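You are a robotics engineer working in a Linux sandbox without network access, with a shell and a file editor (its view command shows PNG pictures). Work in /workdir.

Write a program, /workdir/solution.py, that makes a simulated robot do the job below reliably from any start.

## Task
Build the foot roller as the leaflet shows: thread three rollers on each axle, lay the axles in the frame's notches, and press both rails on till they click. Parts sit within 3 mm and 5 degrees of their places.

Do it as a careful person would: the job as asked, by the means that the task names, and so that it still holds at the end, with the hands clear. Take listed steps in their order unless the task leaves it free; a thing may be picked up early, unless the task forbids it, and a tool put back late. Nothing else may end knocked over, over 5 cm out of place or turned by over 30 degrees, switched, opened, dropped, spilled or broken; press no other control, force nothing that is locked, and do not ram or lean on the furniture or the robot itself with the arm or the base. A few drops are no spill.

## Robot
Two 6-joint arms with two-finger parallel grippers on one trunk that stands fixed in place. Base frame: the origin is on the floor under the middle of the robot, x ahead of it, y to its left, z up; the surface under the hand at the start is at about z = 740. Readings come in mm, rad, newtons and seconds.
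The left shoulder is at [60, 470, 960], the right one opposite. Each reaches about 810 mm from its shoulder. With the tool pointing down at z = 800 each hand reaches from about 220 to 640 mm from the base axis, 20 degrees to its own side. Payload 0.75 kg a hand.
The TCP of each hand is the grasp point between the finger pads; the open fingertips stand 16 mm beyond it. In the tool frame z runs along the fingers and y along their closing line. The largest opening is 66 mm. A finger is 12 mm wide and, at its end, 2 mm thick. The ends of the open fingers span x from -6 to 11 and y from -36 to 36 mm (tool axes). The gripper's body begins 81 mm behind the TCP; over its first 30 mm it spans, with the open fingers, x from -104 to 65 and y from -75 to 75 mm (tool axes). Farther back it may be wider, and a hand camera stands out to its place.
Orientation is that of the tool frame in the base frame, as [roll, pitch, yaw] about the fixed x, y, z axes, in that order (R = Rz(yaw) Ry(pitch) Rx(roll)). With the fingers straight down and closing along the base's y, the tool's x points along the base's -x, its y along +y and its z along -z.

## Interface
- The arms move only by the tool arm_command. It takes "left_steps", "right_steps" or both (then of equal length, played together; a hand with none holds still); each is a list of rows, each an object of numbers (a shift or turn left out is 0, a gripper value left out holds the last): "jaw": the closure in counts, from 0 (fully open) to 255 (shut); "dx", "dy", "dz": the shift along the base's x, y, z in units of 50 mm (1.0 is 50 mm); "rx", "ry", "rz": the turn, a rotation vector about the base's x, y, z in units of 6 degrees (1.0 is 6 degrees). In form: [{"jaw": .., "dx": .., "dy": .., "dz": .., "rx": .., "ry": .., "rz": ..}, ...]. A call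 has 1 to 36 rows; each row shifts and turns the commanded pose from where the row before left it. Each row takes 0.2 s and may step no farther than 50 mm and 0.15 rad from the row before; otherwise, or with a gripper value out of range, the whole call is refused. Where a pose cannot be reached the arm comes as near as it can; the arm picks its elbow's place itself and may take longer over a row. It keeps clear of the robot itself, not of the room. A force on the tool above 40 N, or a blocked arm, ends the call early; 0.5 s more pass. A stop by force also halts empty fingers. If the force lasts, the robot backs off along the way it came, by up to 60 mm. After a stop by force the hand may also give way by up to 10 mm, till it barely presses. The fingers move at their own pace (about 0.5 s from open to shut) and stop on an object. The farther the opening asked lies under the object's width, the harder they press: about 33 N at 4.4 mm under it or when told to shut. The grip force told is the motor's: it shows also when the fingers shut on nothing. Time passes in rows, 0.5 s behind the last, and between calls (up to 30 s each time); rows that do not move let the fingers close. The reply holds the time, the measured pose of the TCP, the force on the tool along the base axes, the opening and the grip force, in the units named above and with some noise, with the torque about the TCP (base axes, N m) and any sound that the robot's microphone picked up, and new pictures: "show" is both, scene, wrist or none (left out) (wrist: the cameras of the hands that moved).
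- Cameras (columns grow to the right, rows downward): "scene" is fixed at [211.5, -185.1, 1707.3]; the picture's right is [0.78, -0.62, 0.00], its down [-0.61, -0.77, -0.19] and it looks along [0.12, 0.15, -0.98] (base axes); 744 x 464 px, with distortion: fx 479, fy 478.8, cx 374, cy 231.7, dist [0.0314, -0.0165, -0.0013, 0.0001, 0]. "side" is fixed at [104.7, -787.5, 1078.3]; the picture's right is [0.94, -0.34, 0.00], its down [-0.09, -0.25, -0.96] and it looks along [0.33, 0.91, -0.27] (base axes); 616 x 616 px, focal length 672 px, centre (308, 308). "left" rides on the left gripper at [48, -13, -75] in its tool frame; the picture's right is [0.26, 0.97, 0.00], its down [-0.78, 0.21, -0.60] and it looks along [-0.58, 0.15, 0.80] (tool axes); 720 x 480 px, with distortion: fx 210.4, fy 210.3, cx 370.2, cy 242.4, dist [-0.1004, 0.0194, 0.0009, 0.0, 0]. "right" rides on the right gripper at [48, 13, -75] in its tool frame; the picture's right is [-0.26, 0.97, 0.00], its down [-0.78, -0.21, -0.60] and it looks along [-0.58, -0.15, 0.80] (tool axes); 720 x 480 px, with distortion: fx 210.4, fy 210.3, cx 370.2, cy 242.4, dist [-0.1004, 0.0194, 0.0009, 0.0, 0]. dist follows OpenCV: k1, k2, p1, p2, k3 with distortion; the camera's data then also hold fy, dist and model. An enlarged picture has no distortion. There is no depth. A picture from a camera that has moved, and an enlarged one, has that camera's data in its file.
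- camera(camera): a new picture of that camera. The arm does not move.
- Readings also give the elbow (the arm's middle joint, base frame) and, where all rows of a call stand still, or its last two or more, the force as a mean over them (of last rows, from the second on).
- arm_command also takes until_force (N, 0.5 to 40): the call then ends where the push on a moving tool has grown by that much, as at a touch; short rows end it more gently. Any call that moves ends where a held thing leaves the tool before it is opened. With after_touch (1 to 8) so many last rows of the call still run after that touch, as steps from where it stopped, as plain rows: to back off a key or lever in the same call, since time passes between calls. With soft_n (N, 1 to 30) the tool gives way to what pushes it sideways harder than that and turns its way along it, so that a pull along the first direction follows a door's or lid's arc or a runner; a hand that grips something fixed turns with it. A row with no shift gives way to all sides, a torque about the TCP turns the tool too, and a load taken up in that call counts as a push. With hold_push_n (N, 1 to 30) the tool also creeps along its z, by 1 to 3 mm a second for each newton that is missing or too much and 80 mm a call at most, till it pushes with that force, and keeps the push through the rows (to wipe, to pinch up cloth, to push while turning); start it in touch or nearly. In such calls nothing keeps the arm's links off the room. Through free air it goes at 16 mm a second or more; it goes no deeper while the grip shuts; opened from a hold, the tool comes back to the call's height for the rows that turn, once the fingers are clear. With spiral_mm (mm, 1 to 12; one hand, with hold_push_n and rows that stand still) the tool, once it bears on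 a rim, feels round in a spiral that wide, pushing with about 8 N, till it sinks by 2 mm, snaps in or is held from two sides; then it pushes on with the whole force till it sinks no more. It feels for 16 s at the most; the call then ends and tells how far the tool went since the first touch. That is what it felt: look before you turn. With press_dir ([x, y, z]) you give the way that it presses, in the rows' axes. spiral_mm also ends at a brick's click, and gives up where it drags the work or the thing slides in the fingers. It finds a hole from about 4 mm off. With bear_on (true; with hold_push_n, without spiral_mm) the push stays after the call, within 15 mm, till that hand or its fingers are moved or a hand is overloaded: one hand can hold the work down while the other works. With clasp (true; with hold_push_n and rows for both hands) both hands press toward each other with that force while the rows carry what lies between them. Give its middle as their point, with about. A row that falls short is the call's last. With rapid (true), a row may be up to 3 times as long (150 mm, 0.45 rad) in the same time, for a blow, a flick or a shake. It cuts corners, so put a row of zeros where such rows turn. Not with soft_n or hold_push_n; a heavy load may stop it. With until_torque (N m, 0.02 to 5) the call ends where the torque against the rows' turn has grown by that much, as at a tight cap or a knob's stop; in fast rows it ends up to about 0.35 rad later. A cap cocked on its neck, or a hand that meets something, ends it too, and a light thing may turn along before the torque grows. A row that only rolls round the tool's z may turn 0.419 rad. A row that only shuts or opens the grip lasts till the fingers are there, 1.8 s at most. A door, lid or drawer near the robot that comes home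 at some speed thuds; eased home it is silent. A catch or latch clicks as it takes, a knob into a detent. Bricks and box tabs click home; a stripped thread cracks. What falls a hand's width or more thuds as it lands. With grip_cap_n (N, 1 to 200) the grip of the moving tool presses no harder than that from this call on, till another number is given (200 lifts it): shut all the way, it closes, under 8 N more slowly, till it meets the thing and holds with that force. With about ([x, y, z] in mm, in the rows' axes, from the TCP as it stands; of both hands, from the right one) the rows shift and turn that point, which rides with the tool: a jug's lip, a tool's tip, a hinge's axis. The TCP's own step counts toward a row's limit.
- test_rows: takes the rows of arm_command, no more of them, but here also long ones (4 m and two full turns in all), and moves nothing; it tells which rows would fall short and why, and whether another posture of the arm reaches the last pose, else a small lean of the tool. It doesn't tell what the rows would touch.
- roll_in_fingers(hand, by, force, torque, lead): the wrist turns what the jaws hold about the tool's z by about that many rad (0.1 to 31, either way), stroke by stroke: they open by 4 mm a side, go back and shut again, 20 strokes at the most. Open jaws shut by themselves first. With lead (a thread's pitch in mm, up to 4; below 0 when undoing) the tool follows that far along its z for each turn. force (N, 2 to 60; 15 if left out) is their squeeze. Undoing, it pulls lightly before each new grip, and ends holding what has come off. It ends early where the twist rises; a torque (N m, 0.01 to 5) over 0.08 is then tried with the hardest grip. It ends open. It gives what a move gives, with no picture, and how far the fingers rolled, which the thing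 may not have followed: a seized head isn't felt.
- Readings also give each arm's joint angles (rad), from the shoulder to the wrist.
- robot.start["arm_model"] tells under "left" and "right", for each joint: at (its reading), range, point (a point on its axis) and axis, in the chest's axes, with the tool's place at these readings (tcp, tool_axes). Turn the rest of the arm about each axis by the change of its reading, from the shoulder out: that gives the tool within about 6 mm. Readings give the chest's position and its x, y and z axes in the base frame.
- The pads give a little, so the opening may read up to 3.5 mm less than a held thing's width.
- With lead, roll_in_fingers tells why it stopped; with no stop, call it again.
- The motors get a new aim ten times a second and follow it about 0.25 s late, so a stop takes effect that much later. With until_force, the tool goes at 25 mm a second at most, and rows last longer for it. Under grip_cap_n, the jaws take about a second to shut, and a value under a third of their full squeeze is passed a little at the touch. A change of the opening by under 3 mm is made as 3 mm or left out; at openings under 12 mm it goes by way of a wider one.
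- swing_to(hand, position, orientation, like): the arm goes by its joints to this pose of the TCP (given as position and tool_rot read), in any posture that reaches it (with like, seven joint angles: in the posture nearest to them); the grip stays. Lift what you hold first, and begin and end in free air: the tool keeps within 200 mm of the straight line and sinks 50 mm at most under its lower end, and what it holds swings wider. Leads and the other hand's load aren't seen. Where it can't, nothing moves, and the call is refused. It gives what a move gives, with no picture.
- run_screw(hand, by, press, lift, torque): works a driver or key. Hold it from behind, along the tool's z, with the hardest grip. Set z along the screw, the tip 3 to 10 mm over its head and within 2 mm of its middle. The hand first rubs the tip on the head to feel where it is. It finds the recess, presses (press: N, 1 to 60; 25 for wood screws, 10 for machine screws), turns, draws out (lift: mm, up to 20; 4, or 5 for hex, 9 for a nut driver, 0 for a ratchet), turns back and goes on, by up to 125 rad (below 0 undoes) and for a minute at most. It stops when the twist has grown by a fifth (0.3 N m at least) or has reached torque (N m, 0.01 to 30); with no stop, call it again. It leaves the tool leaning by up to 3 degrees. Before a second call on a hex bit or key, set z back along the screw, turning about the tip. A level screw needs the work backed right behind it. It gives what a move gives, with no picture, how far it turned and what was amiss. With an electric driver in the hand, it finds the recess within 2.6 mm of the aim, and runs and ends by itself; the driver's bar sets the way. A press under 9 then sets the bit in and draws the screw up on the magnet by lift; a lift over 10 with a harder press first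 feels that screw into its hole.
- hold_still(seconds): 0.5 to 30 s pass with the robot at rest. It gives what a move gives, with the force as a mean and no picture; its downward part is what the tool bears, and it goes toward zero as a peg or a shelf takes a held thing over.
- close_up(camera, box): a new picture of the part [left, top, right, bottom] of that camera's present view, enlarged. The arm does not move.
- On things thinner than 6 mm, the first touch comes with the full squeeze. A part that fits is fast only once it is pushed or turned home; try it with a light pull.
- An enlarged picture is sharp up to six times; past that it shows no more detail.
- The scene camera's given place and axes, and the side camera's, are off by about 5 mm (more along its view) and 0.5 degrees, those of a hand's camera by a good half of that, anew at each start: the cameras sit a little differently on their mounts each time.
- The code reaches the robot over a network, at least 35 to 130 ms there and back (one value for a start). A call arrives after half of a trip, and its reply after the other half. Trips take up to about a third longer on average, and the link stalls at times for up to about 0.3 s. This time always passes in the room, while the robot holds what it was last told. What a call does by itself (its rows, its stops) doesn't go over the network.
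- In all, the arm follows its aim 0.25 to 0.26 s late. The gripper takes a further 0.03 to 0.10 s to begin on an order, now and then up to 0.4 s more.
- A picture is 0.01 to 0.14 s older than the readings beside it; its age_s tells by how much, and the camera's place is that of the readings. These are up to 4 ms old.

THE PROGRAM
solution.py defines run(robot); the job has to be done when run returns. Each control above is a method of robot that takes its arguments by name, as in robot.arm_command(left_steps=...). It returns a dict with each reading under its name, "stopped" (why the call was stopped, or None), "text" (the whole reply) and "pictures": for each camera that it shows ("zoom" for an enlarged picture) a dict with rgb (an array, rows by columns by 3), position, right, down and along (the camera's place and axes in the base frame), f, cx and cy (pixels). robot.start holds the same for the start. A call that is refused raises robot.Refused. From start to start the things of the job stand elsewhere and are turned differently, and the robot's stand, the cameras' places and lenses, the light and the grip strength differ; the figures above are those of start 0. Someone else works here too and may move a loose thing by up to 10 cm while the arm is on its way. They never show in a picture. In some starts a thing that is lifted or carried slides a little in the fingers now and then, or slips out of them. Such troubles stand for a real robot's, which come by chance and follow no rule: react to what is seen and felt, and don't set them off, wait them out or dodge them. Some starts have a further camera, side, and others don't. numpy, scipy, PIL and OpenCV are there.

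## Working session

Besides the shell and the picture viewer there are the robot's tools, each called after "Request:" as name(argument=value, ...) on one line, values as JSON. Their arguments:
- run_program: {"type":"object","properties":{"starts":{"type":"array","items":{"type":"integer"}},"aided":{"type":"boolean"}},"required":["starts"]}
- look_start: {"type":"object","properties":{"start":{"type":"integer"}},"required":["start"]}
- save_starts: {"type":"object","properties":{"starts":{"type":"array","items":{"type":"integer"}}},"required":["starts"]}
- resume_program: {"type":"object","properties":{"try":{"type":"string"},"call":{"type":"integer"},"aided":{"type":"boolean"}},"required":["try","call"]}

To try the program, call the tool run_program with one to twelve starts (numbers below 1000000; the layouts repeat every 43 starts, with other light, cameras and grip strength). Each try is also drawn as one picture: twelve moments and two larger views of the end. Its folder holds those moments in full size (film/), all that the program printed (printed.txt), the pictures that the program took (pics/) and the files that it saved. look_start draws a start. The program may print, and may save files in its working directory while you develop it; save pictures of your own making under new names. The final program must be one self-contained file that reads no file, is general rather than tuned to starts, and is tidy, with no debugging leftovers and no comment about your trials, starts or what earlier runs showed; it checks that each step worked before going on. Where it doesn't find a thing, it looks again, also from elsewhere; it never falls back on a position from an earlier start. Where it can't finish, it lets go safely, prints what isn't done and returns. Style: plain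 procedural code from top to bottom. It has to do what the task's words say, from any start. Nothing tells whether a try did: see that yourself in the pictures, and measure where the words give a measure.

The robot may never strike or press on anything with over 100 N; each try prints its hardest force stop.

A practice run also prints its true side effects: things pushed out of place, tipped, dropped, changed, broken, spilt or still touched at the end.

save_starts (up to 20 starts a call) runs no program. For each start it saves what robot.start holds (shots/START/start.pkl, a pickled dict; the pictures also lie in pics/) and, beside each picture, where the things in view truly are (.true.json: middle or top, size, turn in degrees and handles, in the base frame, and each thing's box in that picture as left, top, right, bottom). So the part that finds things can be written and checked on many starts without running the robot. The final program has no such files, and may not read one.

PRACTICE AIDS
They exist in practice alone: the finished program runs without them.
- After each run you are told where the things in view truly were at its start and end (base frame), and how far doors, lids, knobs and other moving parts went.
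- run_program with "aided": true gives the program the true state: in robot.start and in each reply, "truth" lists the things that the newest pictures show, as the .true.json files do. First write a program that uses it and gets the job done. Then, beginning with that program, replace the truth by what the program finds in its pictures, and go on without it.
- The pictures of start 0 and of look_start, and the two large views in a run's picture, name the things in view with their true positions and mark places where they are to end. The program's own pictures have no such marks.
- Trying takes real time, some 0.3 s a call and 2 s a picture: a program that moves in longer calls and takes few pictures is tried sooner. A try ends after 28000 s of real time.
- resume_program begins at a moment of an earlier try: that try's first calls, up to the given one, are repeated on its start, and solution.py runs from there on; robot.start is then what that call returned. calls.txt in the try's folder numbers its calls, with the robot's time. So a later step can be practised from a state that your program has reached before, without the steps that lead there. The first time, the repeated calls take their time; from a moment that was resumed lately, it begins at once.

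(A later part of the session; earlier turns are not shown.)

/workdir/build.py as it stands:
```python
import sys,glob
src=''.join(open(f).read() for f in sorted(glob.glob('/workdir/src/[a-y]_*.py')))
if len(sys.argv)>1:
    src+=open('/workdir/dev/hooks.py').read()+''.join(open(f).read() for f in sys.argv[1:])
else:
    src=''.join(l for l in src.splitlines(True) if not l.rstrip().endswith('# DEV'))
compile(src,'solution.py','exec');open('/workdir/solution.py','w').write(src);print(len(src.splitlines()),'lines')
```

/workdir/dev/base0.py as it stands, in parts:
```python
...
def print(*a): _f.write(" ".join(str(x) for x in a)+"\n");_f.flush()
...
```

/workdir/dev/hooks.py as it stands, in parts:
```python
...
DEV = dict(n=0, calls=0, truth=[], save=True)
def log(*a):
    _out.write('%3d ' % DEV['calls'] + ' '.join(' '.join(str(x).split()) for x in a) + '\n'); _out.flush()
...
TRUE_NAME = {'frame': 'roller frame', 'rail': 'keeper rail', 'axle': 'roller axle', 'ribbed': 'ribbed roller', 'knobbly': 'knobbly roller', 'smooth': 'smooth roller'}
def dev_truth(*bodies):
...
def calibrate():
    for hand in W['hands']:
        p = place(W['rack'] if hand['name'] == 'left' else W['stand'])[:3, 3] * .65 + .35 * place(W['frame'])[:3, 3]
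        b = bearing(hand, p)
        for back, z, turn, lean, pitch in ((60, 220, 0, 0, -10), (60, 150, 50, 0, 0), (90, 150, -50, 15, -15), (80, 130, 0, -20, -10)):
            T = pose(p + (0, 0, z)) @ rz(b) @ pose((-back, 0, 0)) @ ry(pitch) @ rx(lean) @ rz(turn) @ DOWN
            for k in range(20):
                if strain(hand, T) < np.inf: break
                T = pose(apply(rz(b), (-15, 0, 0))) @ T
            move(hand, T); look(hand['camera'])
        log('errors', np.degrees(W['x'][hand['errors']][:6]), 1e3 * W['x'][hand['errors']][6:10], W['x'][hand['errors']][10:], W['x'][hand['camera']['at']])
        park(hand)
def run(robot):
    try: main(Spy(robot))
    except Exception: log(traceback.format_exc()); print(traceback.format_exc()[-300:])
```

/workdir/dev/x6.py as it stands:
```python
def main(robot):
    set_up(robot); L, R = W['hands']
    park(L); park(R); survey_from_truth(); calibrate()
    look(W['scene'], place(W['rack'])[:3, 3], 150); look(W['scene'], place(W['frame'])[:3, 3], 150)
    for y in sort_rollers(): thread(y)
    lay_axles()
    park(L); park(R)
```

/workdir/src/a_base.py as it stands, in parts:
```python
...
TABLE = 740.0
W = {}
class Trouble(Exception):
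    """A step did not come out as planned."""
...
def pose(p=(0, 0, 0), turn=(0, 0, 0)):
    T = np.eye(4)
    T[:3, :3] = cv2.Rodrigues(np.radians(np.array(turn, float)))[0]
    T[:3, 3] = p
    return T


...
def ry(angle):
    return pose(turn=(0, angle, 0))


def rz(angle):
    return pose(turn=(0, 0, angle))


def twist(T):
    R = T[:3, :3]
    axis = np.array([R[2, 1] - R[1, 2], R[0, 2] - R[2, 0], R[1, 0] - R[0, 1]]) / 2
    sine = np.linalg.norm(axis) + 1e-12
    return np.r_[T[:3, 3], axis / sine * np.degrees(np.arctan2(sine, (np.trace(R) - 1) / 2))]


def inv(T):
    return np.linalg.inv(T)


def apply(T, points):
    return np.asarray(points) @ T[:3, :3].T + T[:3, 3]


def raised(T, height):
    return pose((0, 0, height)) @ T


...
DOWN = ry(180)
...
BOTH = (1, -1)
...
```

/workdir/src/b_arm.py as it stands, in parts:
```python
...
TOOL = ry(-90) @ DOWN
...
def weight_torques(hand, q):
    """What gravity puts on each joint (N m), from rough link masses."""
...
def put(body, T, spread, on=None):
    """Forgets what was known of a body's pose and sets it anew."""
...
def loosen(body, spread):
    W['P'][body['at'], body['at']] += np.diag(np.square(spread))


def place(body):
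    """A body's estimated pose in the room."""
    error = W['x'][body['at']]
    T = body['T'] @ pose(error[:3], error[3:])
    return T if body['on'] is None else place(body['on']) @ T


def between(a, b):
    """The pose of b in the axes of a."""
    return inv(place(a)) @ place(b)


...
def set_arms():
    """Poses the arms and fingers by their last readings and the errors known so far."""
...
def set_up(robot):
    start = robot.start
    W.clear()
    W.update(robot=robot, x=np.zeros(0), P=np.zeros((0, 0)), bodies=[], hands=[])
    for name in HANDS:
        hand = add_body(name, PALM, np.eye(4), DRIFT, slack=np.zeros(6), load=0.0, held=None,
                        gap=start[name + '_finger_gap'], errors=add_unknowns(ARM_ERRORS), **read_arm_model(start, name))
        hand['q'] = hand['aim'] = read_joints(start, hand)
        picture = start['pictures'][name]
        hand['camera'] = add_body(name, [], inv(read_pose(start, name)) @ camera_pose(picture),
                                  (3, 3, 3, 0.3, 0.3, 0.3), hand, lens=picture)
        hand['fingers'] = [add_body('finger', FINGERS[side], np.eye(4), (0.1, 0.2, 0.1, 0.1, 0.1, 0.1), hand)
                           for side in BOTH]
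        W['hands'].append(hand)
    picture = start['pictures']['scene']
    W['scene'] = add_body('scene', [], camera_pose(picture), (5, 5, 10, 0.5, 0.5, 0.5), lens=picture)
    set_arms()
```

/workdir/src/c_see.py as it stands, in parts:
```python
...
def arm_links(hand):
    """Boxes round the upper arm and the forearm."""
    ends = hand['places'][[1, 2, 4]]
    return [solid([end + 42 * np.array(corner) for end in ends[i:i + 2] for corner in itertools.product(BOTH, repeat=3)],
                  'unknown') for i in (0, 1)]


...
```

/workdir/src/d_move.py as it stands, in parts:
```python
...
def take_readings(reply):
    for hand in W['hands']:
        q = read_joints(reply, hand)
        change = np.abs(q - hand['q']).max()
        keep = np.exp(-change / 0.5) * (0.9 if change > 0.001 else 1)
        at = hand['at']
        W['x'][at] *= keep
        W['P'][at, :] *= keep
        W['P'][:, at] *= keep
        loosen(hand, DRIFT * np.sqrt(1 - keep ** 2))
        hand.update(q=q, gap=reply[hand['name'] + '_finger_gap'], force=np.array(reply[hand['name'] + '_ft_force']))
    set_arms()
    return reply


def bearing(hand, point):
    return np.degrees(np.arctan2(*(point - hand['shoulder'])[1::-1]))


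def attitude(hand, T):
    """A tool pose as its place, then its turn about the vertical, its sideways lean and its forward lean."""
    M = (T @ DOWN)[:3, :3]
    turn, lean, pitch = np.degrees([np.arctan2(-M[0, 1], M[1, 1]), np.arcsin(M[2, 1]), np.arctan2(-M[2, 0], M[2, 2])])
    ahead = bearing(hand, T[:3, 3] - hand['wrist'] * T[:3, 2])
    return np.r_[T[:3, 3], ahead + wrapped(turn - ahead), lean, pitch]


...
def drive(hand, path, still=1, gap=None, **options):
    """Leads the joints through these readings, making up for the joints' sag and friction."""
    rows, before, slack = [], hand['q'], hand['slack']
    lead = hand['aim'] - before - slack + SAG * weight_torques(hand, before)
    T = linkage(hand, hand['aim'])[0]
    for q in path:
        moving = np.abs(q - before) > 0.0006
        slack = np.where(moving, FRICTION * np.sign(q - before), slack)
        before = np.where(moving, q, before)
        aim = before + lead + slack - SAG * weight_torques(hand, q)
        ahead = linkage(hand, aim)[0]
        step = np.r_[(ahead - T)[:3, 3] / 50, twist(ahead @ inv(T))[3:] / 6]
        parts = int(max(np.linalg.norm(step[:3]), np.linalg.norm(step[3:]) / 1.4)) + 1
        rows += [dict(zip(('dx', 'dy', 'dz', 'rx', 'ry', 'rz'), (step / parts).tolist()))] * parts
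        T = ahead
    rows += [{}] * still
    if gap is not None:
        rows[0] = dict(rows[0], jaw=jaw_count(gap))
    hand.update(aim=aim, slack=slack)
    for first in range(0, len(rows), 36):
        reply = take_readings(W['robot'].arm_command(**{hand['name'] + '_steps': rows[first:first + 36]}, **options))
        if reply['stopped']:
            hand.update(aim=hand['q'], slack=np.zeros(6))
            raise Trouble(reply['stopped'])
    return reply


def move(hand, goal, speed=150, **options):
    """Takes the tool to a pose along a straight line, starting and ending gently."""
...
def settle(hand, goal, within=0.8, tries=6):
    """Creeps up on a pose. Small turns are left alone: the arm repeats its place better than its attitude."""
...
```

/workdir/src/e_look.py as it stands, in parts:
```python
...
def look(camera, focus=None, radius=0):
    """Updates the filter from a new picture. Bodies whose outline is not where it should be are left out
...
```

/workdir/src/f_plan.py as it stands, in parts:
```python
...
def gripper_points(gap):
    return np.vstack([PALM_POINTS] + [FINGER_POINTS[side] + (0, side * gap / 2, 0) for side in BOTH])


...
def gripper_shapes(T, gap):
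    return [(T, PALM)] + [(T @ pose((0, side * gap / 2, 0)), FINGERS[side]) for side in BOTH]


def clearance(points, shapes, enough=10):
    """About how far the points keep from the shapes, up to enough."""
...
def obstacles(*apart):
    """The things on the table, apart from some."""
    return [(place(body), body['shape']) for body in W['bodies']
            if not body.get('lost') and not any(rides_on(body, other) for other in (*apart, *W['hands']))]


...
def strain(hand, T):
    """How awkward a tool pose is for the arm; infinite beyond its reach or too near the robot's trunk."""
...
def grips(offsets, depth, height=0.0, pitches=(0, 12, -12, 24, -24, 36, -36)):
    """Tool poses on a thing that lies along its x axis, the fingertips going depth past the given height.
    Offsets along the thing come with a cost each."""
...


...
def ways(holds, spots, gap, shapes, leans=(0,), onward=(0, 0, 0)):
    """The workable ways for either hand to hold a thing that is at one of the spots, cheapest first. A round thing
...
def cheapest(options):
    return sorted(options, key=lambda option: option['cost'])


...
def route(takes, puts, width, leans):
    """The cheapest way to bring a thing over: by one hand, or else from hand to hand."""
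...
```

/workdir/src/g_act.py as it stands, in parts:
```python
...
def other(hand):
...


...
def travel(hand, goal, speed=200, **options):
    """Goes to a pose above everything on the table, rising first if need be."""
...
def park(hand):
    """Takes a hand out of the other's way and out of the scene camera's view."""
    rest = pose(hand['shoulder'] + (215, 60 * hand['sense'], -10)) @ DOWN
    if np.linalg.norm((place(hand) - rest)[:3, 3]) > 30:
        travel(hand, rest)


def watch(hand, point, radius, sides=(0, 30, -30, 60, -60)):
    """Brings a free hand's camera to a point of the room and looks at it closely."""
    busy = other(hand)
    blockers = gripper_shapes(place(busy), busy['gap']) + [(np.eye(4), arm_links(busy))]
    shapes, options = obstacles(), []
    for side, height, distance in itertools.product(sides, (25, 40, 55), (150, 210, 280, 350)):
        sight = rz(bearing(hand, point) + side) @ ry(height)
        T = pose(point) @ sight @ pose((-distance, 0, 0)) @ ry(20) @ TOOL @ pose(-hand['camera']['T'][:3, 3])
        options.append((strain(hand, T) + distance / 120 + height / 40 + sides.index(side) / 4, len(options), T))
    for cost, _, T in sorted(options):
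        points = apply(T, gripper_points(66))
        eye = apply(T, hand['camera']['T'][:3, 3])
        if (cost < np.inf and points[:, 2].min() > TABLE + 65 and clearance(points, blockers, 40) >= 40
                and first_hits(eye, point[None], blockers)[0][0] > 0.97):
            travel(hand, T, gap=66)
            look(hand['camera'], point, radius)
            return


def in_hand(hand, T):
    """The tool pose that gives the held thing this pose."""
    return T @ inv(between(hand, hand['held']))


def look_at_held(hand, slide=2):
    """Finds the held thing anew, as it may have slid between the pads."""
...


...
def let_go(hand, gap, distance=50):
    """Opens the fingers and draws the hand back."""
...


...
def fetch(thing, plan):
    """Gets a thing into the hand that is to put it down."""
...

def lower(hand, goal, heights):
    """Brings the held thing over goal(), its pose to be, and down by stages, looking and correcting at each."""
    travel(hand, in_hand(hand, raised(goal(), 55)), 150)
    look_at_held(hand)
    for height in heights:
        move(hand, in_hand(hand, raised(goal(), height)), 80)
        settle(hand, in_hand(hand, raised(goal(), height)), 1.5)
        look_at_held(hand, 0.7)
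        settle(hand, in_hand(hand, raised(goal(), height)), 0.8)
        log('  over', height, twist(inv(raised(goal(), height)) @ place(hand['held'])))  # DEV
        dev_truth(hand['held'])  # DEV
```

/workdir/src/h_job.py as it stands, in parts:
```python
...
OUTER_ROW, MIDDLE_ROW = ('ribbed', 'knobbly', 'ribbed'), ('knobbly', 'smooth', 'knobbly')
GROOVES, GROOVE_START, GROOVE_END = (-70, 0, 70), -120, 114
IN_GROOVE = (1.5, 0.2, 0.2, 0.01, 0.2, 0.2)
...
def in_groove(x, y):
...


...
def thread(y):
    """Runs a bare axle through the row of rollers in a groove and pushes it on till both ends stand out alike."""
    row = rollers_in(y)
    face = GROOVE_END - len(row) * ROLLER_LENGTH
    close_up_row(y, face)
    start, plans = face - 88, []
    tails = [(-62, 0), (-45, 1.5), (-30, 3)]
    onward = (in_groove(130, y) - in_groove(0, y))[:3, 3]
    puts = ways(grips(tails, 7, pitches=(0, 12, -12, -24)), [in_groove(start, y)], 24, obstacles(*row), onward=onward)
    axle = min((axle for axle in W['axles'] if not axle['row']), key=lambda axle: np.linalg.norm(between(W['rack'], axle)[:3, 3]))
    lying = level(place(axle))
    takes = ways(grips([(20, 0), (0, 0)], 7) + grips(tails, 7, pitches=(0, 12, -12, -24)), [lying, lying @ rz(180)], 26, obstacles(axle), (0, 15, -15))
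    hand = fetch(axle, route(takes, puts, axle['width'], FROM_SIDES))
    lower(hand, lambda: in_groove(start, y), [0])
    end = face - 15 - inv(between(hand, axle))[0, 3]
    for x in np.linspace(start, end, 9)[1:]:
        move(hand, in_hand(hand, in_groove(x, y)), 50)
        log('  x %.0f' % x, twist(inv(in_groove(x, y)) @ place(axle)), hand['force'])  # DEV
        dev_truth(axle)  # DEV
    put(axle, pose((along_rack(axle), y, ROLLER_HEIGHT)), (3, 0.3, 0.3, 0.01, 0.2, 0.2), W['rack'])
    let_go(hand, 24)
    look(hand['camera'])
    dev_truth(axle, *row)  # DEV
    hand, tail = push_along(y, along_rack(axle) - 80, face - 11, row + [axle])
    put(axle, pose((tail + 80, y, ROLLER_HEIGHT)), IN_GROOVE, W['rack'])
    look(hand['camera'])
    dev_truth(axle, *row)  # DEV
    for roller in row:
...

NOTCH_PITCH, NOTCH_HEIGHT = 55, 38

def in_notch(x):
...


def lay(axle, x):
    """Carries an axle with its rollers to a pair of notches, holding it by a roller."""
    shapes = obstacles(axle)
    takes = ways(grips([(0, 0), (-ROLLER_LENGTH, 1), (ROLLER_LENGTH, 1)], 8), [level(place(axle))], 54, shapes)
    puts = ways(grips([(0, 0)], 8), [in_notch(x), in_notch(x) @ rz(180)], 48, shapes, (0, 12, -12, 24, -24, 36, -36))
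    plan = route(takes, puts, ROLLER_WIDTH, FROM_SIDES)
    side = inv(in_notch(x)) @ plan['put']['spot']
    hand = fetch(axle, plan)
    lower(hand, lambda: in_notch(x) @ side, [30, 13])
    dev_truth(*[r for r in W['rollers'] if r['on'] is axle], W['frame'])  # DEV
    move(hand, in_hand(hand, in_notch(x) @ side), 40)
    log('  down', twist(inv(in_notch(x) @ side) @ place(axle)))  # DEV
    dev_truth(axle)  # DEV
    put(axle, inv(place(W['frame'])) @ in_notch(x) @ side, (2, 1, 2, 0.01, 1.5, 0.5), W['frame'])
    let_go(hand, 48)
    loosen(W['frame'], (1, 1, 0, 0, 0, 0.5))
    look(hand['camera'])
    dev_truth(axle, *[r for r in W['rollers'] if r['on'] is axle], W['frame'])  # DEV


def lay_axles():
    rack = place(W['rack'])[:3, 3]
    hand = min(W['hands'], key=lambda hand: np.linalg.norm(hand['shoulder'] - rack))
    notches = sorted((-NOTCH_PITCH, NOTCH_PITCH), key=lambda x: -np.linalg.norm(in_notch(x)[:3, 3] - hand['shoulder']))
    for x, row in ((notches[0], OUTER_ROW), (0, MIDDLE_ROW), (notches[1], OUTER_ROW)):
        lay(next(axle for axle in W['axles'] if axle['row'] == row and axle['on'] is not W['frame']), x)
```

View /tmp/m.png

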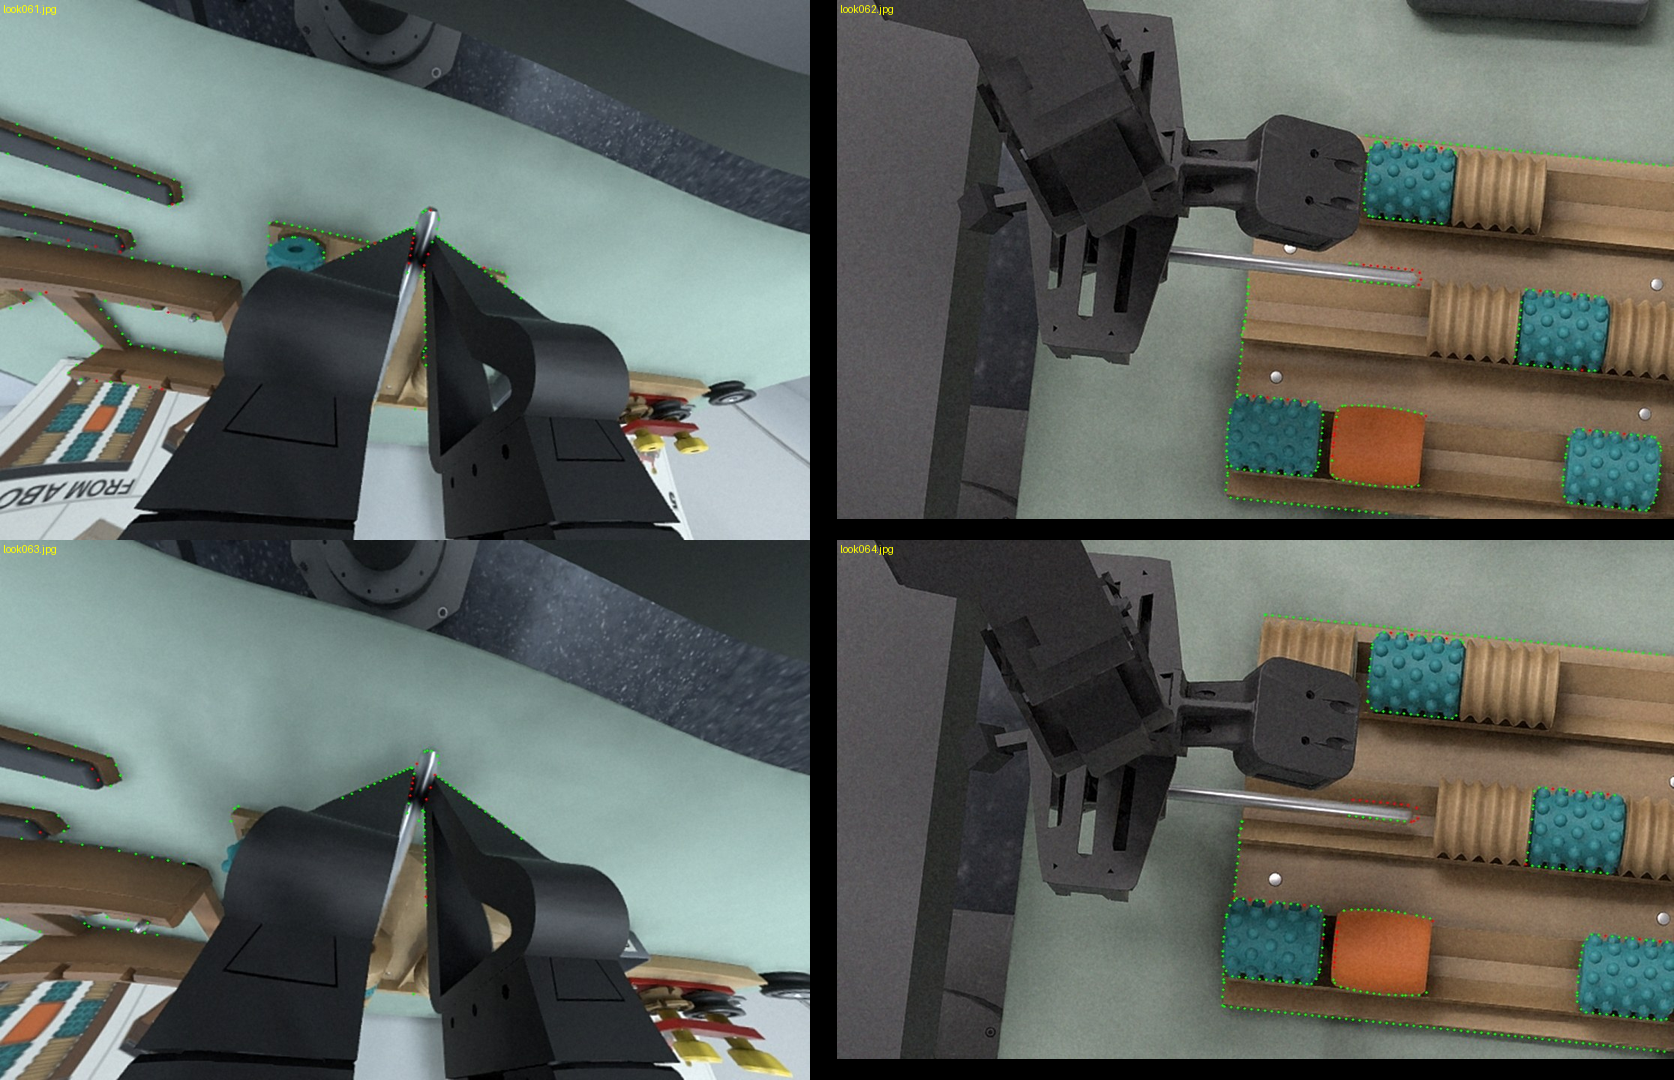

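```bash
cd /workdir && python3 - <<'EOF'
s=open('src/g_act.py').read()
i=s.index('def watch'); j=s.index('def in_hand')
s=s[:i]+'''def take_post(hand, T):
    """Brings the free hand's camera to where it sees a thing with this pose from the side."""
    busy, point, options = other(hand), T[:3, 3], []
    blockers = (gripper_shapes(place(busy), 60) + gripper_shapes(raised(place(busy), -55), 60)
                + [(np.eye(4), arm_links(busy))])
    for side, height, distance in itertools.product(range(-75, 76, 25), (22, 32, 45), (220, 290, 370, 460)):
        sight = rz(bearing(hand, point) + side) @ ry(height)
        post = pose(point) @ sight @ pose((-distance, 0, 0)) @ ry(20) @ TOOL @ pose(-hand['camera']['T'][:3, 3])
        cost = strain(hand, post) + distance / 200 + height / 40 + 3 * (sight[:3, 0] @ T[:3, 0]) ** 2
        options.append(dict(cost=cost, post=post))
    for option in cheapest(options):
        points = apply(option['post'], gripper_points(66))
        if option['cost'] < np.inf and points[:, 2].min() > TABLE + 75 and clearance(points, blockers, 50) >= 50:
            log('  post', attitude(hand, option['post']), '%.1f' % option['cost'])  # DEV
            travel(hand, option['post'], gap=66)
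            hand['watching'] = True
            return


'''+s[j:]
s=s.replace("""    rest = pose(hand['shoulder'] + (215, 60 * hand['sense'], -10)) @ DOWN
""","""    rest = pose(hand['shoulder'] + (215, 60 * hand['sense'], -10)) @ DOWN
    hand['watching'] = False
""")
s=s.replace("""    look(hand['camera'])
    look(W['scene'], place(thing)[:3, 3], 130)
""","""    if other(hand)['watching']:
        look(other(hand)['camera'], place(thing)[:3, 3], 90)
    look(hand['camera'])
    look(W['scene'], place(thing)[:3, 3], 130)
""")
s=s.replace("def lower(hand, goal, heights):","def lower(hand, goal, heights, watched=True):")
s=s.replace("""55)), 150)
    look_at_held(hand)""","""55)), 150)
    if watched:
        take_post(other(hand), goal())
    look_at_held(hand)""")
open('src/g_act.py','w').write(s)
s=open('src/b_arm.py').read()
s=s.replace("load=0.0, held=None,","load=0.0, held=None, watching=False,")
open('src/b_arm.py','w').write(s)
s=open('src/h_job.py').read()
s=s.replace("[12])","[12], watched=False)").replace("-120, 114","-120, 115")
s=s.replace("[(-62, 0), (-45, 1.5), (-30, 3)]","[(-28, 0)]").replace("in_groove(130, y) - in_groove(0, y)","in_groove(105, y) - in_groove(0, y)").replace("end, 9)","end, 7)")
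s=s.replace("""        dev_truth(axle)  # DEV
    put(axle, pose((along""","""    put(axle, pose((along""")
s=s.replace("""    lower(hand, lambda: in_notch(x) @ side, [30, 13])""","""    lower(hand, lambda: in_notch(x) @ side, [30, 13])""")
open('src/h_job.py','w').write(s)
s=open('src/d_move.py').read()
s=s.replace("""    set_arms()
    return reply
""","""    set_arms()
    dev_held(reply)  # DEV
    return reply
""",1)
open('src/d_move.py','w').write(s)
s=open('dev/hooks.py').read()
s+='''def dev_held(reply):
    for h in W['hands']:
        b = h['held']
        if b is not None and b['on'] is h and reply.get('truth'):
            T = place(b); p = apply(T, (0, 0, {'frame': 26, 'rail': 7}.get(b['name'], 0)))
            c = [t for t in reply['truth'] if t['name'] == TRUE_NAME[b['name']]]
            if c:
                t = min(c, key=lambda t: np.linalg.norm(t['centre'] - p))
                log('    HELD', b['name'], 't %.0f' % reply['time'], apply(inv(place(h)), t['centre']), 'tilt', t['tilt'], 'est-true', p - t['centre'], 'pitch %.1f' % np.degrees(np.arcsin(T[2, 0])), 'gap', h['gap'])
'''
open('dev/hooks.py','w').write(s)
EOF
python3 build.py dev/x6.py
```

```text
1133 lines
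```

Request:
run_program(starts=[1], aided=true)

```text
start 1: the program ran to its end; ended at 748 s after 578 calls; force stops 0; side effects: none; picture: runs/018_start1/film.png
truly, at the start (base frame, mm): roller frame middle [465.0, -80.0, 766.0], turned -90.0 degrees; roller axle middle [420.0, -231.0, 762.0], turned -90.0 degrees; ribbed roller middle [352.0, 225.0, 768.0], turned -90.0 degrees; knobbly roller middle [352.0, 155.0, 768.0], turned -90.0 degrees; ribbed roller middle [430.0, 225.0, 768.0], turned -90.0 degrees; roller axle middle [420.0, -271.0, 762.0], turned -90.0 degrees; knobbly roller middle [430.0, 155.0, 768.0], turned -90.0 degrees; smooth roller middle [508.0, 225.0, 768.0], turned -90.0 degrees; knobbly roller middle [430.0, 85.0, 768.0], turned -90.0 degrees; roller axle middle [420.0, -307.0, 762.0], turned -90.0 degrees; ribbed roller middle [508.0, 155.0, 768.0], turned -90.0 degrees; knobbly roller middle [508.0, 85.0, 768.0], turned -90.0 degrees; ribbed roller middle [352.0, 85.0, 768.0], turned -90.0 degrees; keeper rail middle [286.0, -113.0, 747.0], turned -99.0 degrees; keeper rail middle [349.0, -174.0, 747.0], turned 85.0 degrees; leaflet middle [689.0, -50.0, 873.0], turned -89.0 degrees
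truly, at the end (base frame, mm): roller frame middle [465.0, -80.0, 766.0], turned -90.0 degrees; roller axle middle [464.0, -135.0, 779.0], turned -90.0 degrees; ribbed roller middle [418.0, -136.0, 778.0], turned -90.0 degrees; knobbly roller middle [465.0, -25.0, 778.0], turned -90.0 degrees; ribbed roller middle [511.0, -25.0, 778.0], turned -90.0 degrees; roller axle middle [465.0, -25.0, 779.0], turned -90.0 degrees; knobbly roller middle [464.0, -135.0, 778.0], turned -90.0 degrees; smooth roller middle [465.0, -80.0, 778.0], turned -90.0 degrees; knobbly roller middle [419.0, -80.0, 778.0], turned -90.0 degrees; roller axle middle [466.0, -80.0, 779.0], turned -90.0 degrees; ribbed roller middle [510.0, -136.0, 778.0], turned -90.0 degrees; knobbly roller middle [512.0, -80.0, 778.0], turned -90.0 degrees; ribbed roller middle [418.0, -25.0, 778.0], turned -90.0 degrees; keeper rail middle [286.0, -113.0, 747.0], turned -99.0 degrees; keeper rail middle [349.0, -174.0, 747.0], turned 85.0 degrees; star knob middle [335.0, -495.0, 750.0], turned 90.0 degrees
```

```bash
cd /workdir && grep -v '^ *[0-9]* look [0-9]' runs/018_start1/out.txt | awk '$1>=194 && $1<=262' | cut -c1-150 | awk '!/HELD/ || NR%3==0'
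```

```text
200 push -29.0 [ 0.2 -0.5 0. -0.3 0.2 0.1]
201 push -25.0 [-0.3 -0.2 -0.9 -0. 0. -0.3]
202 push -23.0 [-2. 0. -0.5 -0.2 0.2 0.1]
205 TRUE ribbed [522.0, 155.0, 768.0] -90.0 90 est-true [-1.7 -0. -0. ] hd -0.0 pitch 0.0
205 TRUE knobbly [476.0, 155.0, 768.0] -90.0 90 est-true [-2. -0. -0.] hd -0.0 pitch 0.0
205 TRUE ribbed [430.0, 155.0, 768.0] -90.0 90 est-true [-1.3 -0. -0.1] hd -0.0 pitch 0.0
205 PLAN axle cost 8.1 take right[ 446. -231. 770. 0. 0. 12.] off 20 put left[293. 155. 777. -0. -0. -12.] off -28 give right[423. -13. 876. -20. 38. 
215 grasp right axle miss [-0.5 -0.3 0.7] gap 6.7
216 HELD axle t 267 [24.3 -0.4 11.6] tilt 90 est-true [-0.1 0.4 -0.9] pitch -0.3 gap 6.7
221 HELD axle t 274 [25.2 -0.2 11.3] tilt 90 est-true [-0.2 0.5 -0.1] pitch 0.3 gap 6.7
221 TRUE axle [400.0, 0.0, 870.0] -110.0 90 est-true [-0.2 0.5 -0.1] hd -20.2 pitch 0.3
223 HELD axle t 279 [25. 0. 11.9] tilt 90 est-true [-0.5 -0.1 0.2] pitch 0.3 gap 6.7
228 HELD axle t 284 [24.6 0.2 11.9] tilt 90 est-true [-0.2 -0.4 0.2] pitch 0.2 gap 6.7
231 HELD axle t 287 [24.9 0.1 11.7] tilt 90 est-true [ 0.1 -0.3 0.1] pitch 0.3 gap 6.7
231 grasp left axle miss [ 0.6 -0.3 0.9] gap 6.7
233 HELD axle t 290 [-23.7 0.2 13.5] tilt 90 est-true [ 0.4 -0.5 -0.1] pitch 0.2 gap 6.7
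234 TRUE axle [402.0, 2.0, 870.0] -110.0 90 est-true [-0.5 0.1 -0.1] hd -19.9 pitch 0.1
236 HELD axle t 296 [-24. 0.1 14.2] tilt 90 est-true [-0.7 0.5 0.4] pitch 0.1 gap 6.7
237 post [339.8 -6.3 893.3 92.5 0. -38. ] 3.5
238 HELD axle t 303 [-23.6 0.3 14.1] tilt 91 est-true [-0.5 -0.2 0.5] pitch 1.0 gap 6.7
247 HELD axle t 309 [-22.8 0. 13.8] tilt 90 est-true [ 0.9 -0. 0.5] pitch 0.1 gap 6.7
247 over 0 [-0.1 -0.1 -0.4 0.1 -0. 0.2]
247 TRUE axle [318.0, 155.0, 767.0] -91.0 90 est-true [ 0.9 -0. 0.5] hd 0.2 pitch 0.1
248 HELD axle t 310 [-22.8 -0.1 13.4] tilt 90 est-true [1. 0.1 0. ] pitch 0.2 gap 6.7
248 x -94 [-0.6 0. 0.2 -0.1 -0.2 0. ] [-6.2 8.6 1.5]
249 x -78 [ 0.8 0.4 -0.6 -0.2 0.3 -0.1] [-6.9 7.7 2.1]
250 x -61 [-0.9 0.3 0.4 -0.1 0.2 -0. ] [-8.3 7.7 2. ]
251 HELD axle t 314 [-23.7 0.1 13.8] tilt 90 est-true [ 0. -0.1 0.3] pitch 0.3 gap 6.7
251 x -45 [-0.1 -0.2 0.4 0.3 -0.2 -0. ] [-7.6 8.9 1.6]
252 x -28 [ 0.7 -0.3 -0.4 0. 0.1 -0.2] [-7.5 7.7 2.1]
253 x -12 [-0.1 -0.2 0.5 -0.1 0.1 -0.1] [-9. 8.2 2.5]
256 TRUE axle [418.0, 155.0, 767.0] -90.0 90 est-true [1. 0.1 0.9] hd -0.0 pitch 0.0
256 TRUE ribbed [522.0, 155.0, 768.0] -90.0 90 est-true [-1.5 0. 0. ] hd -0.0 pitch 0.1
256 TRUE knobbly [476.0, 155.0, 768.0] -90.0 90 est-true [-1.8 0. -0. ] hd -0.0 pitch 0.0
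256 TRUE ribbed [430.0, 155.0, 768.0] -90.0 90 est-true [-0.4 0. -0.1] hd -0.0 pitch 0.0
```

```bash
cd /workdir && grep -v '^ *[0-9]* look [0-9]' runs/018_start1/out.txt | awk '$1>=400' | cut -c1-230 | awk '(!/HELD/ || NR%3==0) && !/TRUE (ribbed|knobbly|smooth)/' | sed -n 1,75p
```

```text
400 post [332.7 -77. 893.4 90. 0. -38. ] 3.5
401 HELD axle t 527 [-23. -0.5 14. ] tilt 91 est-true [-0.6 0.5 -0.2] pitch 1.4 gap 6.7
410 HELD axle t 532 [-22.4 0.1 13.7] tilt 90 est-true [-0. -0.2 -0. ] pitch -0.1 gap 6.7
411 over 0 [ 0.2 0.4 -0.6 0.2 0.1 0. ]
411 TRUE axle [320.0, 86.0, 768.0] -90.0 90 est-true [-0.7 -0.5 -0.6] hd 0.0 pitch -0.1
412 x -95 [-0.5 -0.4 1.6 0.3 -0.1 0. ] [-6.1 10.4 1.7]
413 HELD axle t 536 [-22.8 -0.7 13.4] tilt 90 est-true [-0.4 0.6 -0.4] pitch 0.1 gap 6.7
413 x -78 [-1. 0.5 -0.4 0. -0.1 -0.1] [-7. 9.9 3.4]
414 x -62 [ 0.6 -0.7 -0.2 -0.6 0.3 0.3] [-8. 10.8 3.4]
415 x -46 [ 1.1 0.7 -0.2 -0.1 -0.1 -0. ] [-7.3 10.7 2. ]
416 HELD axle t 540 [-22.6 0.1 14.1] tilt 90 est-true [-0.3 -0.3 0.3] pitch 0.2 gap 6.7
416 x -29 [-0.9 -0.4 0.3 0.1 -0.2 -0.1] [-8.9 10.5 3.1]
417 x -13 [-0.3 0.5 0.5 0.2 0.4 -0.1] [-9.1 11.1 2.9]
420 TRUE axle [417.0, 85.0, 767.0] -90.0 90 est-true [0.6 0.2 1. ] hd -0.0 pitch 0.0
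429 push -40.0 [-0.7 -0.2 0.4 0.1 0.3 0.1]
430 push -36.0 [ 0.9 -1. 0.6 -0.3 -0.2 0.1]
431 push -34.0 [ 0.3 -0.1 0.2 -0.1 -0.1 -0. ]
434 TRUE axle [477.0, 85.0, 767.0] -90.0 90 est-true [-0.5 0.1 1.1] hd 0.0 pitch 0.0
434 PLAN axle cost 4.1 take left[ 470. 155. 774. -180. -0. 24.] off 0 put left[ 458. -131. 783. -180. 36. 24.] off 0
443 grasp left axle miss [ 0.3 0.6 -0.2] gap 38.9
445 HELD axle t 586 [ 3.2 -0.5 7.8] tilt 90 est-true [ 1.1 -0.5 0.1] pitch 0.2 gap 38.9
446 post [ 478. -237.5 866.8 89.6 0. -38. ] 3.2
447 HELD axle t 594 [ 2.5 -0.7 7.3] tilt 90 est-true [ 1.9 -0.5 0.4] pitch 0.6 gap 38.9
453 HELD axle t 598 [3.7 0.2 8. ] tilt 90 est-true [0.8 0.5 0.1] pitch 0.7 gap 38.9
456 HELD axle t 601 [ 3. -0.1 6.9] tilt 90 est-true [ 2. -0.2 -0.4] pitch -0.0 gap 38.9
462 HELD axle t 605 [4.5 0. 7.6] tilt 90 est-true [ 0.1 -0. -0.3] pitch 0.0 gap 38.9
465 HELD axle t 608 [ 3.8 -0. 8. ] tilt 90 est-true [0.6 0.4 0.3] pitch 0.1 gap 38.9
466 over 30 [-0.7 3. -2.3 0.5 0.1 0.1]
466 TRUE axle [463.0, -134.0, 805.0] -90.0 90 est-true [ 1.1 0.4 -0.2] hd 0.1 pitch -0.1
469 HELD axle t 612 [3. 0.3 7.3] tilt 90 est-true [ 1.6 0.4 -0.2] pitch 0.0 gap 38.9
472 HELD axle t 615 [ 3.2 -0.3 7.7] tilt 90 est-true [1.2 0.1 0.3] pitch 0.2 gap 38.9
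478 HELD axle t 619 [ 3.9 -0.6 7.5] tilt 90 est-true [ 0.8 -0.4 0.1] pitch -0.1 gap 38.9
478 over 13 [-0. -0.4 -0.7 -0.3 0. 0.2]
478 TRUE axle [464.0, -135.0, 791.0] -89.0 90 est-true [ 0.8 -0.4 0.1] hd 0.2 pitch -0.1
478 TRUE frame [465.0, -80.0, 766.0] -90.0 0 est-true [-0.3 0.3 0.6] hd -89.9 pitch -0.1
479 down [ 1. -3.4 4. -0.1 -0.2 0.3]
479 TRUE axle [464.0, -135.0, 784.0] -89.0 90 est-true [ 1.8 -0.1 -0.3] hd 0.4 pitch -0.0
482 TRUE axle [464.0, -135.0, 779.0] -90.0 90 est-true [ 1.1 -0.3 -0.8] hd 0.0 pitch 0.1
482 TRUE frame [465.0, -80.0, 766.0] -90.0 0 est-true [-0.3 0.2 0.6] hd -89.9 pitch -0.1
482 PLAN axle cost 2.5 take left[479. 85. 777. 0. 0. -12.] off 0 put left[467. -76. 786. 0. -24. -12.] off 0
496 grasp left axle miss [-0.3 0.6 0.6] gap 38.6
498 HELD axle t 652 [3.6 0.5 7.6] tilt 89 est-true [-0.7 -0.5 0.3] pitch -0.5 gap 38.6
499 post [ 485.5 -181.6 867. 93.9 0. -38. ] 3.2
500 HELD axle t 658 [3.1 0.3 7.3] tilt 90 est-true [-1. -0.4 0. ] pitch 0.6 gap 38.6
506 HELD axle t 663 [3.5 0.1 6.8] tilt 90 est-true [-0.2 -0.1 0.1] pitch 0.2 gap 38.6
512 HELD axle t 667 [3.6 0.2 7.2] tilt 90 est-true [-0.5 -0.1 0.4] pitch 0.4 gap 38.6
515 HELD axle t 670 [ 3.6 -0.3 7. ] tilt 90 est-true [-0.4 0.3 -0. ] pitch 0.3 gap 38.6
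517 over 30 [ 0. -1. -0.1 -0.1 -0.1 -0. ]
517 TRUE axle [465.0, -81.0, 809.0] -90.0 90 est-true [-0.2 0.1 -0.1] hd 0.0 pitch 0.1
519 HELD axle t 674 [ 3.7 -0.8 6.5] tilt 90 est-true [-0.2 0.6 -0.6] pitch -0.2 gap 38.6
522 HELD axle t 677 [ 3.1 -0.7 7.3] tilt 90 est-true [-1. 0.8 0. ] pitch -0.2 gap 38.6
528 HELD axle t 681 [ 3.7 -0.7 7.1] tilt 90 est-true [-0.4 0.8 -0.1] pitch -0.5 gap 38.6
531 HELD axle t 684 [ 2.7 -0.3 6.5] tilt 90 est-true [-1.2 0. -0.6] pitch 0.3 gap 38.6
533 over 13 [ 1.2 -4.6 6.6 -0.2 -0.4 0.1]
533 TRUE axle [467.0, -82.0, 800.0] -89.0 90 est-true [-1.1 0.6 -0.5] hd 0.3 pitch 0.3
533 TRUE frame [465.0, -80.0, 766.0] -90.0 0 est-true [-0.3 0.2 0.6] hd -90.0 pitch -0.1
534 HELD axle t 688 [ 3.9 -0.5 7.1] tilt 90 est-true [-0.2 0.6 0. ] pitch 0.4 gap 38.6
534 down [ 1.1 -1.9 2.9 -0.2 -0.5 0.1]
534 TRUE axle [466.0, -81.0, 782.0] -90.0 90 est-true [-0.2 0.6 0. ] hd 0.3 pitch 0.4
537 TRUE axle [466.0, -80.0, 779.0] -90.0 90 est-true [-0.4 -0.1 -1. ] hd -0.3 pitch -0.5
537 TRUE frame [465.0, -80.0, 766.0] -90.0 0 est-true [-0.2 0.2 0.6] hd -90.0 pitch -0.1
537 PLAN axle cost 1.8 take left[480. 225. 776. 0. 0. -0.] off 0 put left[469. -22. 786. 0. -24. -0.] off 0
546 grasp left axle miss [ 0.4 -0.2 0.3] gap 38.6
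549 HELD axle t 713 [2.9 0.3 7.7] tilt 90 est-true [-0.7 -0.2 0.2] pitch 0.7 gap 38.6
549 post [ 492.2 -124.8 867.1 97.7 0. -38. ] 3.3
554 HELD axle t 720 [ 3.8 -0.4 7.4] tilt 89 est-true [-0.2 0.6 -0.2] pitch -0.0 gap 38.6
560 HELD axle t 724 [ 4.1 -0.2 7.7] tilt 90 est-true [0. 0.5 0.1] pitch 0.0 gap 38.6
561 over 30 [ 0.3 -0.5 -0.2 0.1 -0.1 0.2]
561 TRUE axle [465.0, -26.0, 809.0] -90.0 90 est-true [-0. 0.6 -0.3] hd 0.2 pitch 0.0
567 HELD axle t 729 [ 3.6 -0.3 6.6] tilt 89 est-true [-0.6 0.1 -1.1] pitch -0.3 gap 38.6
570 HELD axle t 732 [ 3.7 -0.8 7.5] tilt 89 est-true [-0.5 0.9 -0.5] pitch -0.4 gap 38.6
572 over 13 [-0.1 -1.2 1.5 -0.1 0. -0. ]
572 TRUE axle [465.0, -26.0, 794.0] -90.0 90 est-true [-0.5 0.7 -0.5] hd 0.0 pitch 0.0
572 TRUE frame [465.0, -80.0, 766.0] -90.0 0 est-true [-0.3 0.2 0.6] hd -90.0 pitch -0.1
573 HELD axle t 736 [ 3.6 -0.8 7.3] tilt 90 est-true [-0.6 0.9 -0.7] pitch -0.0 gap 38.6
```

```bash
cd /workdir && cat >> src/h_job.py <<'EOF'


# ---------------------------------------------------------------- fitting the rails

WALL_MIDDLE, WALL_HEIGHT, RAIL_HEIGHT = 79, 44, 14
RAIL_GRIPS = grips([(27.5, 0), (-27.5, 0), (85, 1.5), (-85, 1.5)], 8, RAIL_HEIGHT)


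def on_wall(side):
    return place(W['frame']) @ pose((0, side * WALL_MIDDLE, WALL_HEIGHT))


def rail_plan(rail, side):
    shapes = obstacles(rail)
    takes = ways(RAIL_GRIPS, [place(rail)], 34, shapes)
    puts = ways(RAIL_GRIPS, [on_wall(side), on_wall(side) @ rz(180)], 25, shapes)
    return dict(route(takes, puts, rail['width'], (0,)), rail=rail, side=side)


def set_rail(plan):
    """Carries a rail to a wall of the frame and sets it on the wall's two pins."""
    rail, side = plan['rail'], plan['side']
    hand = fetch(rail, plan)
    turn = inv(on_wall(side)) @ plan['put']['spot']
    lower(hand, lambda: on_wall(side) @ turn, [24, 12])
    for height in (7, 4, 1):
        move(hand, in_hand(hand, raised(on_wall(side) @ turn, height)), 40)
        log('  down', height, twist(inv(on_wall(side) @ turn) @ place(rail)), hand['force'])  # DEV
    put(rail, between(W['frame'], rail), (1, 1, 3, 1, 1, 0.5), W['frame'])
    rail['side'] = side
    let_go(hand, 25)
    loosen(W['frame'], (1, 1, 0, 0, 0, 0.5))
    look(other(hand)['camera'], place(rail)[:3, 3], 110)
    look(hand['camera'])
    dev_truth(rail, W['frame'])  # DEV


def press(rail, x):
    """Presses on the top of a rail with the shut fingertips."""
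    spot = place(rail) @ pose((x, 0, RAIL_HEIGHT))
    tips = [(0, rz(turn) @ ry(pitch) @ DOWN @ pose((-4, 0, -15.8))) for turn in range(0, 360, 30) for pitch in (0, 12, -12, 24, -24, 36, -36)]
    way = ways(tips, [raised(spot, 4)], 0, obstacles(rail))[0]
    hand = way['hand']
    park(other(hand))
    travel(hand, raised(spot @ way['grip'], 25), gap=0)
    look(hand['camera'])
    move(hand, raised(place(rail) @ pose((x, 0, RAIL_HEIGHT)) @ way['grip'], 5), 60)
    settle(hand, raised(place(rail) @ pose((x, 0, RAIL_HEIGHT)) @ way['grip'], 5), 1.0)
    for force in (10, 20, 30):
        reply = take_readings(W['robot'].arm_command(**{hand['name'] + '_steps': [{}] * 12}, hold_push_n=force, press_dir=[0, 0, -1]))
        log('  press', x, force, reply['text'][:200], (inv(place(rail)) @ place(hand) @ inv(way['grip']))[:3, 3], hand['force'], [k for k in reply if 'left' not in k and 'right' not in k])  # DEV
        dev_truth(rail, W['frame'])  # DEV
    hand.update(aim=hand['q'], slack=np.zeros(6))
    move(hand, raised(place(hand), 40), 80)
    dev_truth(rail, W['frame'])  # DEV


def fit_rails():
    for side in sorted(BOTH, key=lambda side: on_wall(side)[0, 3]):
        plan = cheapest([rail_plan(rail, side) for rail in W['rails'] if rail['on'] is None])[0]
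        set_rail(plan)
        for x in (0, 70, -70):
            press(plan['rail'], x)
EOF
python3 - <<'EOF'
s=open('/workdir/src/h_job.py').read()
s=s.replace("NOTCH_HEIGHT = 55, 38","NOTCH_HEIGHT = 55, 39")
open('/workdir/src/h_job.py','w').write(s)
s=open('/workdir/src/d_move.py').read()
s=s.replace("""    hand.update(aim=aim, slack=slack)
""","""    dev_drive(hand, path, aim, slack, len(rows))  # DEV
    hand.update(aim=aim, slack=slack)
""")
s=s.replace("""            raise Trouble(reply['stopped'])
""","""            raise Trouble(reply['stopped'])
    dev_driven(hand)  # DEV
""")
open('/workdir/src/d_move.py','w').write(s)
s=open('/workdir/dev/hooks.py').read()
s+='''DEV['drives'] = []
def dev_drive(hand, path, aim, slack, rows):
    DEV['drives'].append(dict(n=DEV['calls'] + 1, hand=hand['name'], q0=hand['q'], aim0=hand['aim'], slack0=hand['slack'], path=np.array(path), aim=aim, slack=slack, rows=rows, load=hand['load'], tau=weight_torques(hand, path[-1]), tau0=weight_torques(hand, hand['q'])))
def dev_driven(hand):
    DEV['drives'][-1].update(q=hand['q'], force=hand['force'])
'''
s=s.replace("print(traceback.format_exc()[-300:])\n","print(traceback.format_exc()[-300:])\n    pickle.dump(DEV['drives'], open('drives.pkl', 'wb'))\n")
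open('/workdir/dev/hooks.py','w').write(s)
EOF
sed -i 's/    lay_axles()/    lay_axles(); fit_rails()/' dev/x6.py; python3 build.py dev/x6.py
```

```text
1204 lines
```

Request:
run_program(starts=[1], aided=true)

```text
start 1: the program ran to its end; ended at 769 s after 602 calls; force stops 0; side effects: none; picture: runs/019_start1/film.png
truly, at the start (base frame, mm): roller frame middle [465.0, -80.0, 766.0], turned -90.0 degrees; roller axle middle [420.0, -231.0, 762.0], turned -90.0 degrees; ribbed roller middle [352.0, 225.0, 768.0], turned -90.0 degrees; knobbly roller middle [352.0, 155.0, 768.0], turned -90.0 degrees; ribbed roller middle [430.0, 225.0, 768.0], turned -90.0 degrees; roller axle middle [420.0, -271.0, 762.0], turned -90.0 degrees; knobbly roller middle [430.0, 155.0, 768.0], turned -90.0 degrees; smooth roller middle [508.0, 225.0, 768.0], turned -90.0 degrees; knobbly roller middle [430.0, 85.0, 768.0], turned -90.0 degrees; roller axle middle [420.0, -307.0, 762.0], turned -90.0 degrees; ribbed roller middle [508.0, 155.0, 768.0], turned -90.0 degrees; knobbly roller middle [508.0, 85.0, 768.0], turned -90.0 degrees; ribbed roller middle [352.0, 85.0, 768.0], turned -90.0 degrees; keeper rail middle [286.0, -113.0, 747.0], turned -99.0 degrees; keeper rail middle [349.0, -174.0, 747.0], turned 85.0 degrees; leaflet middle [689.0, -50.0, 873.0], turned -89.0 degrees
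truly, at the end (base frame, mm): roller frame middle [464.0, -79.0, 766.0], turned -91.0 degrees; roller axle middle [466.0, -142.0, 784.0], turned -88.0 degrees; ribbed roller middle [418.0, -147.0, 786.0], turned -83.0 degrees; knobbly roller middle [466.0, -25.0, 778.0], turned -91.0 degrees; ribbed roller middle [512.0, -26.0, 778.0], turned -91.0 degrees; roller axle middle [467.0, -25.0, 779.0], turned -91.0 degrees; knobbly roller middle [464.0, -143.0, 783.0], turned -84.0 degrees; smooth roller middle [463.0, -79.0, 778.0], turned -90.0 degrees; knobbly roller middle [417.0, -78.0, 778.0], turned -90.0 degrees; roller axle middle [464.0, -79.0, 779.0], turned -91.0 degrees; ribbed roller middle [509.0, -138.0, 780.0], turned -83.0 degrees; knobbly roller middle [509.0, -80.0, 778.0], turned -90.0 degrees; ribbed roller middle [419.0, -25.0, 778.0], turned -91.0 degrees; keeper rail middle [385.0, -78.0, 796.0], turned -90.0 degrees; keeper rail middle [349.0, -174.0, 747.0], turned 85.0 degrees; scrap tray middle [440.0, 380.0, 755.0], turned -88.0 degrees
ution.py", line 1101, in press
    move(hand, raised(place(hand), 40), 80)
    ~~~~^^^^^^^^^^^^^^^^^^^^^^^^^^^^^^^^^^^
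  File "solution.py", line 544, in move
    raise Trouble(f"the {hand['name']} hand did not get where it was sent")
<run_path>.Trouble: the right hand did not get where it was sent
```

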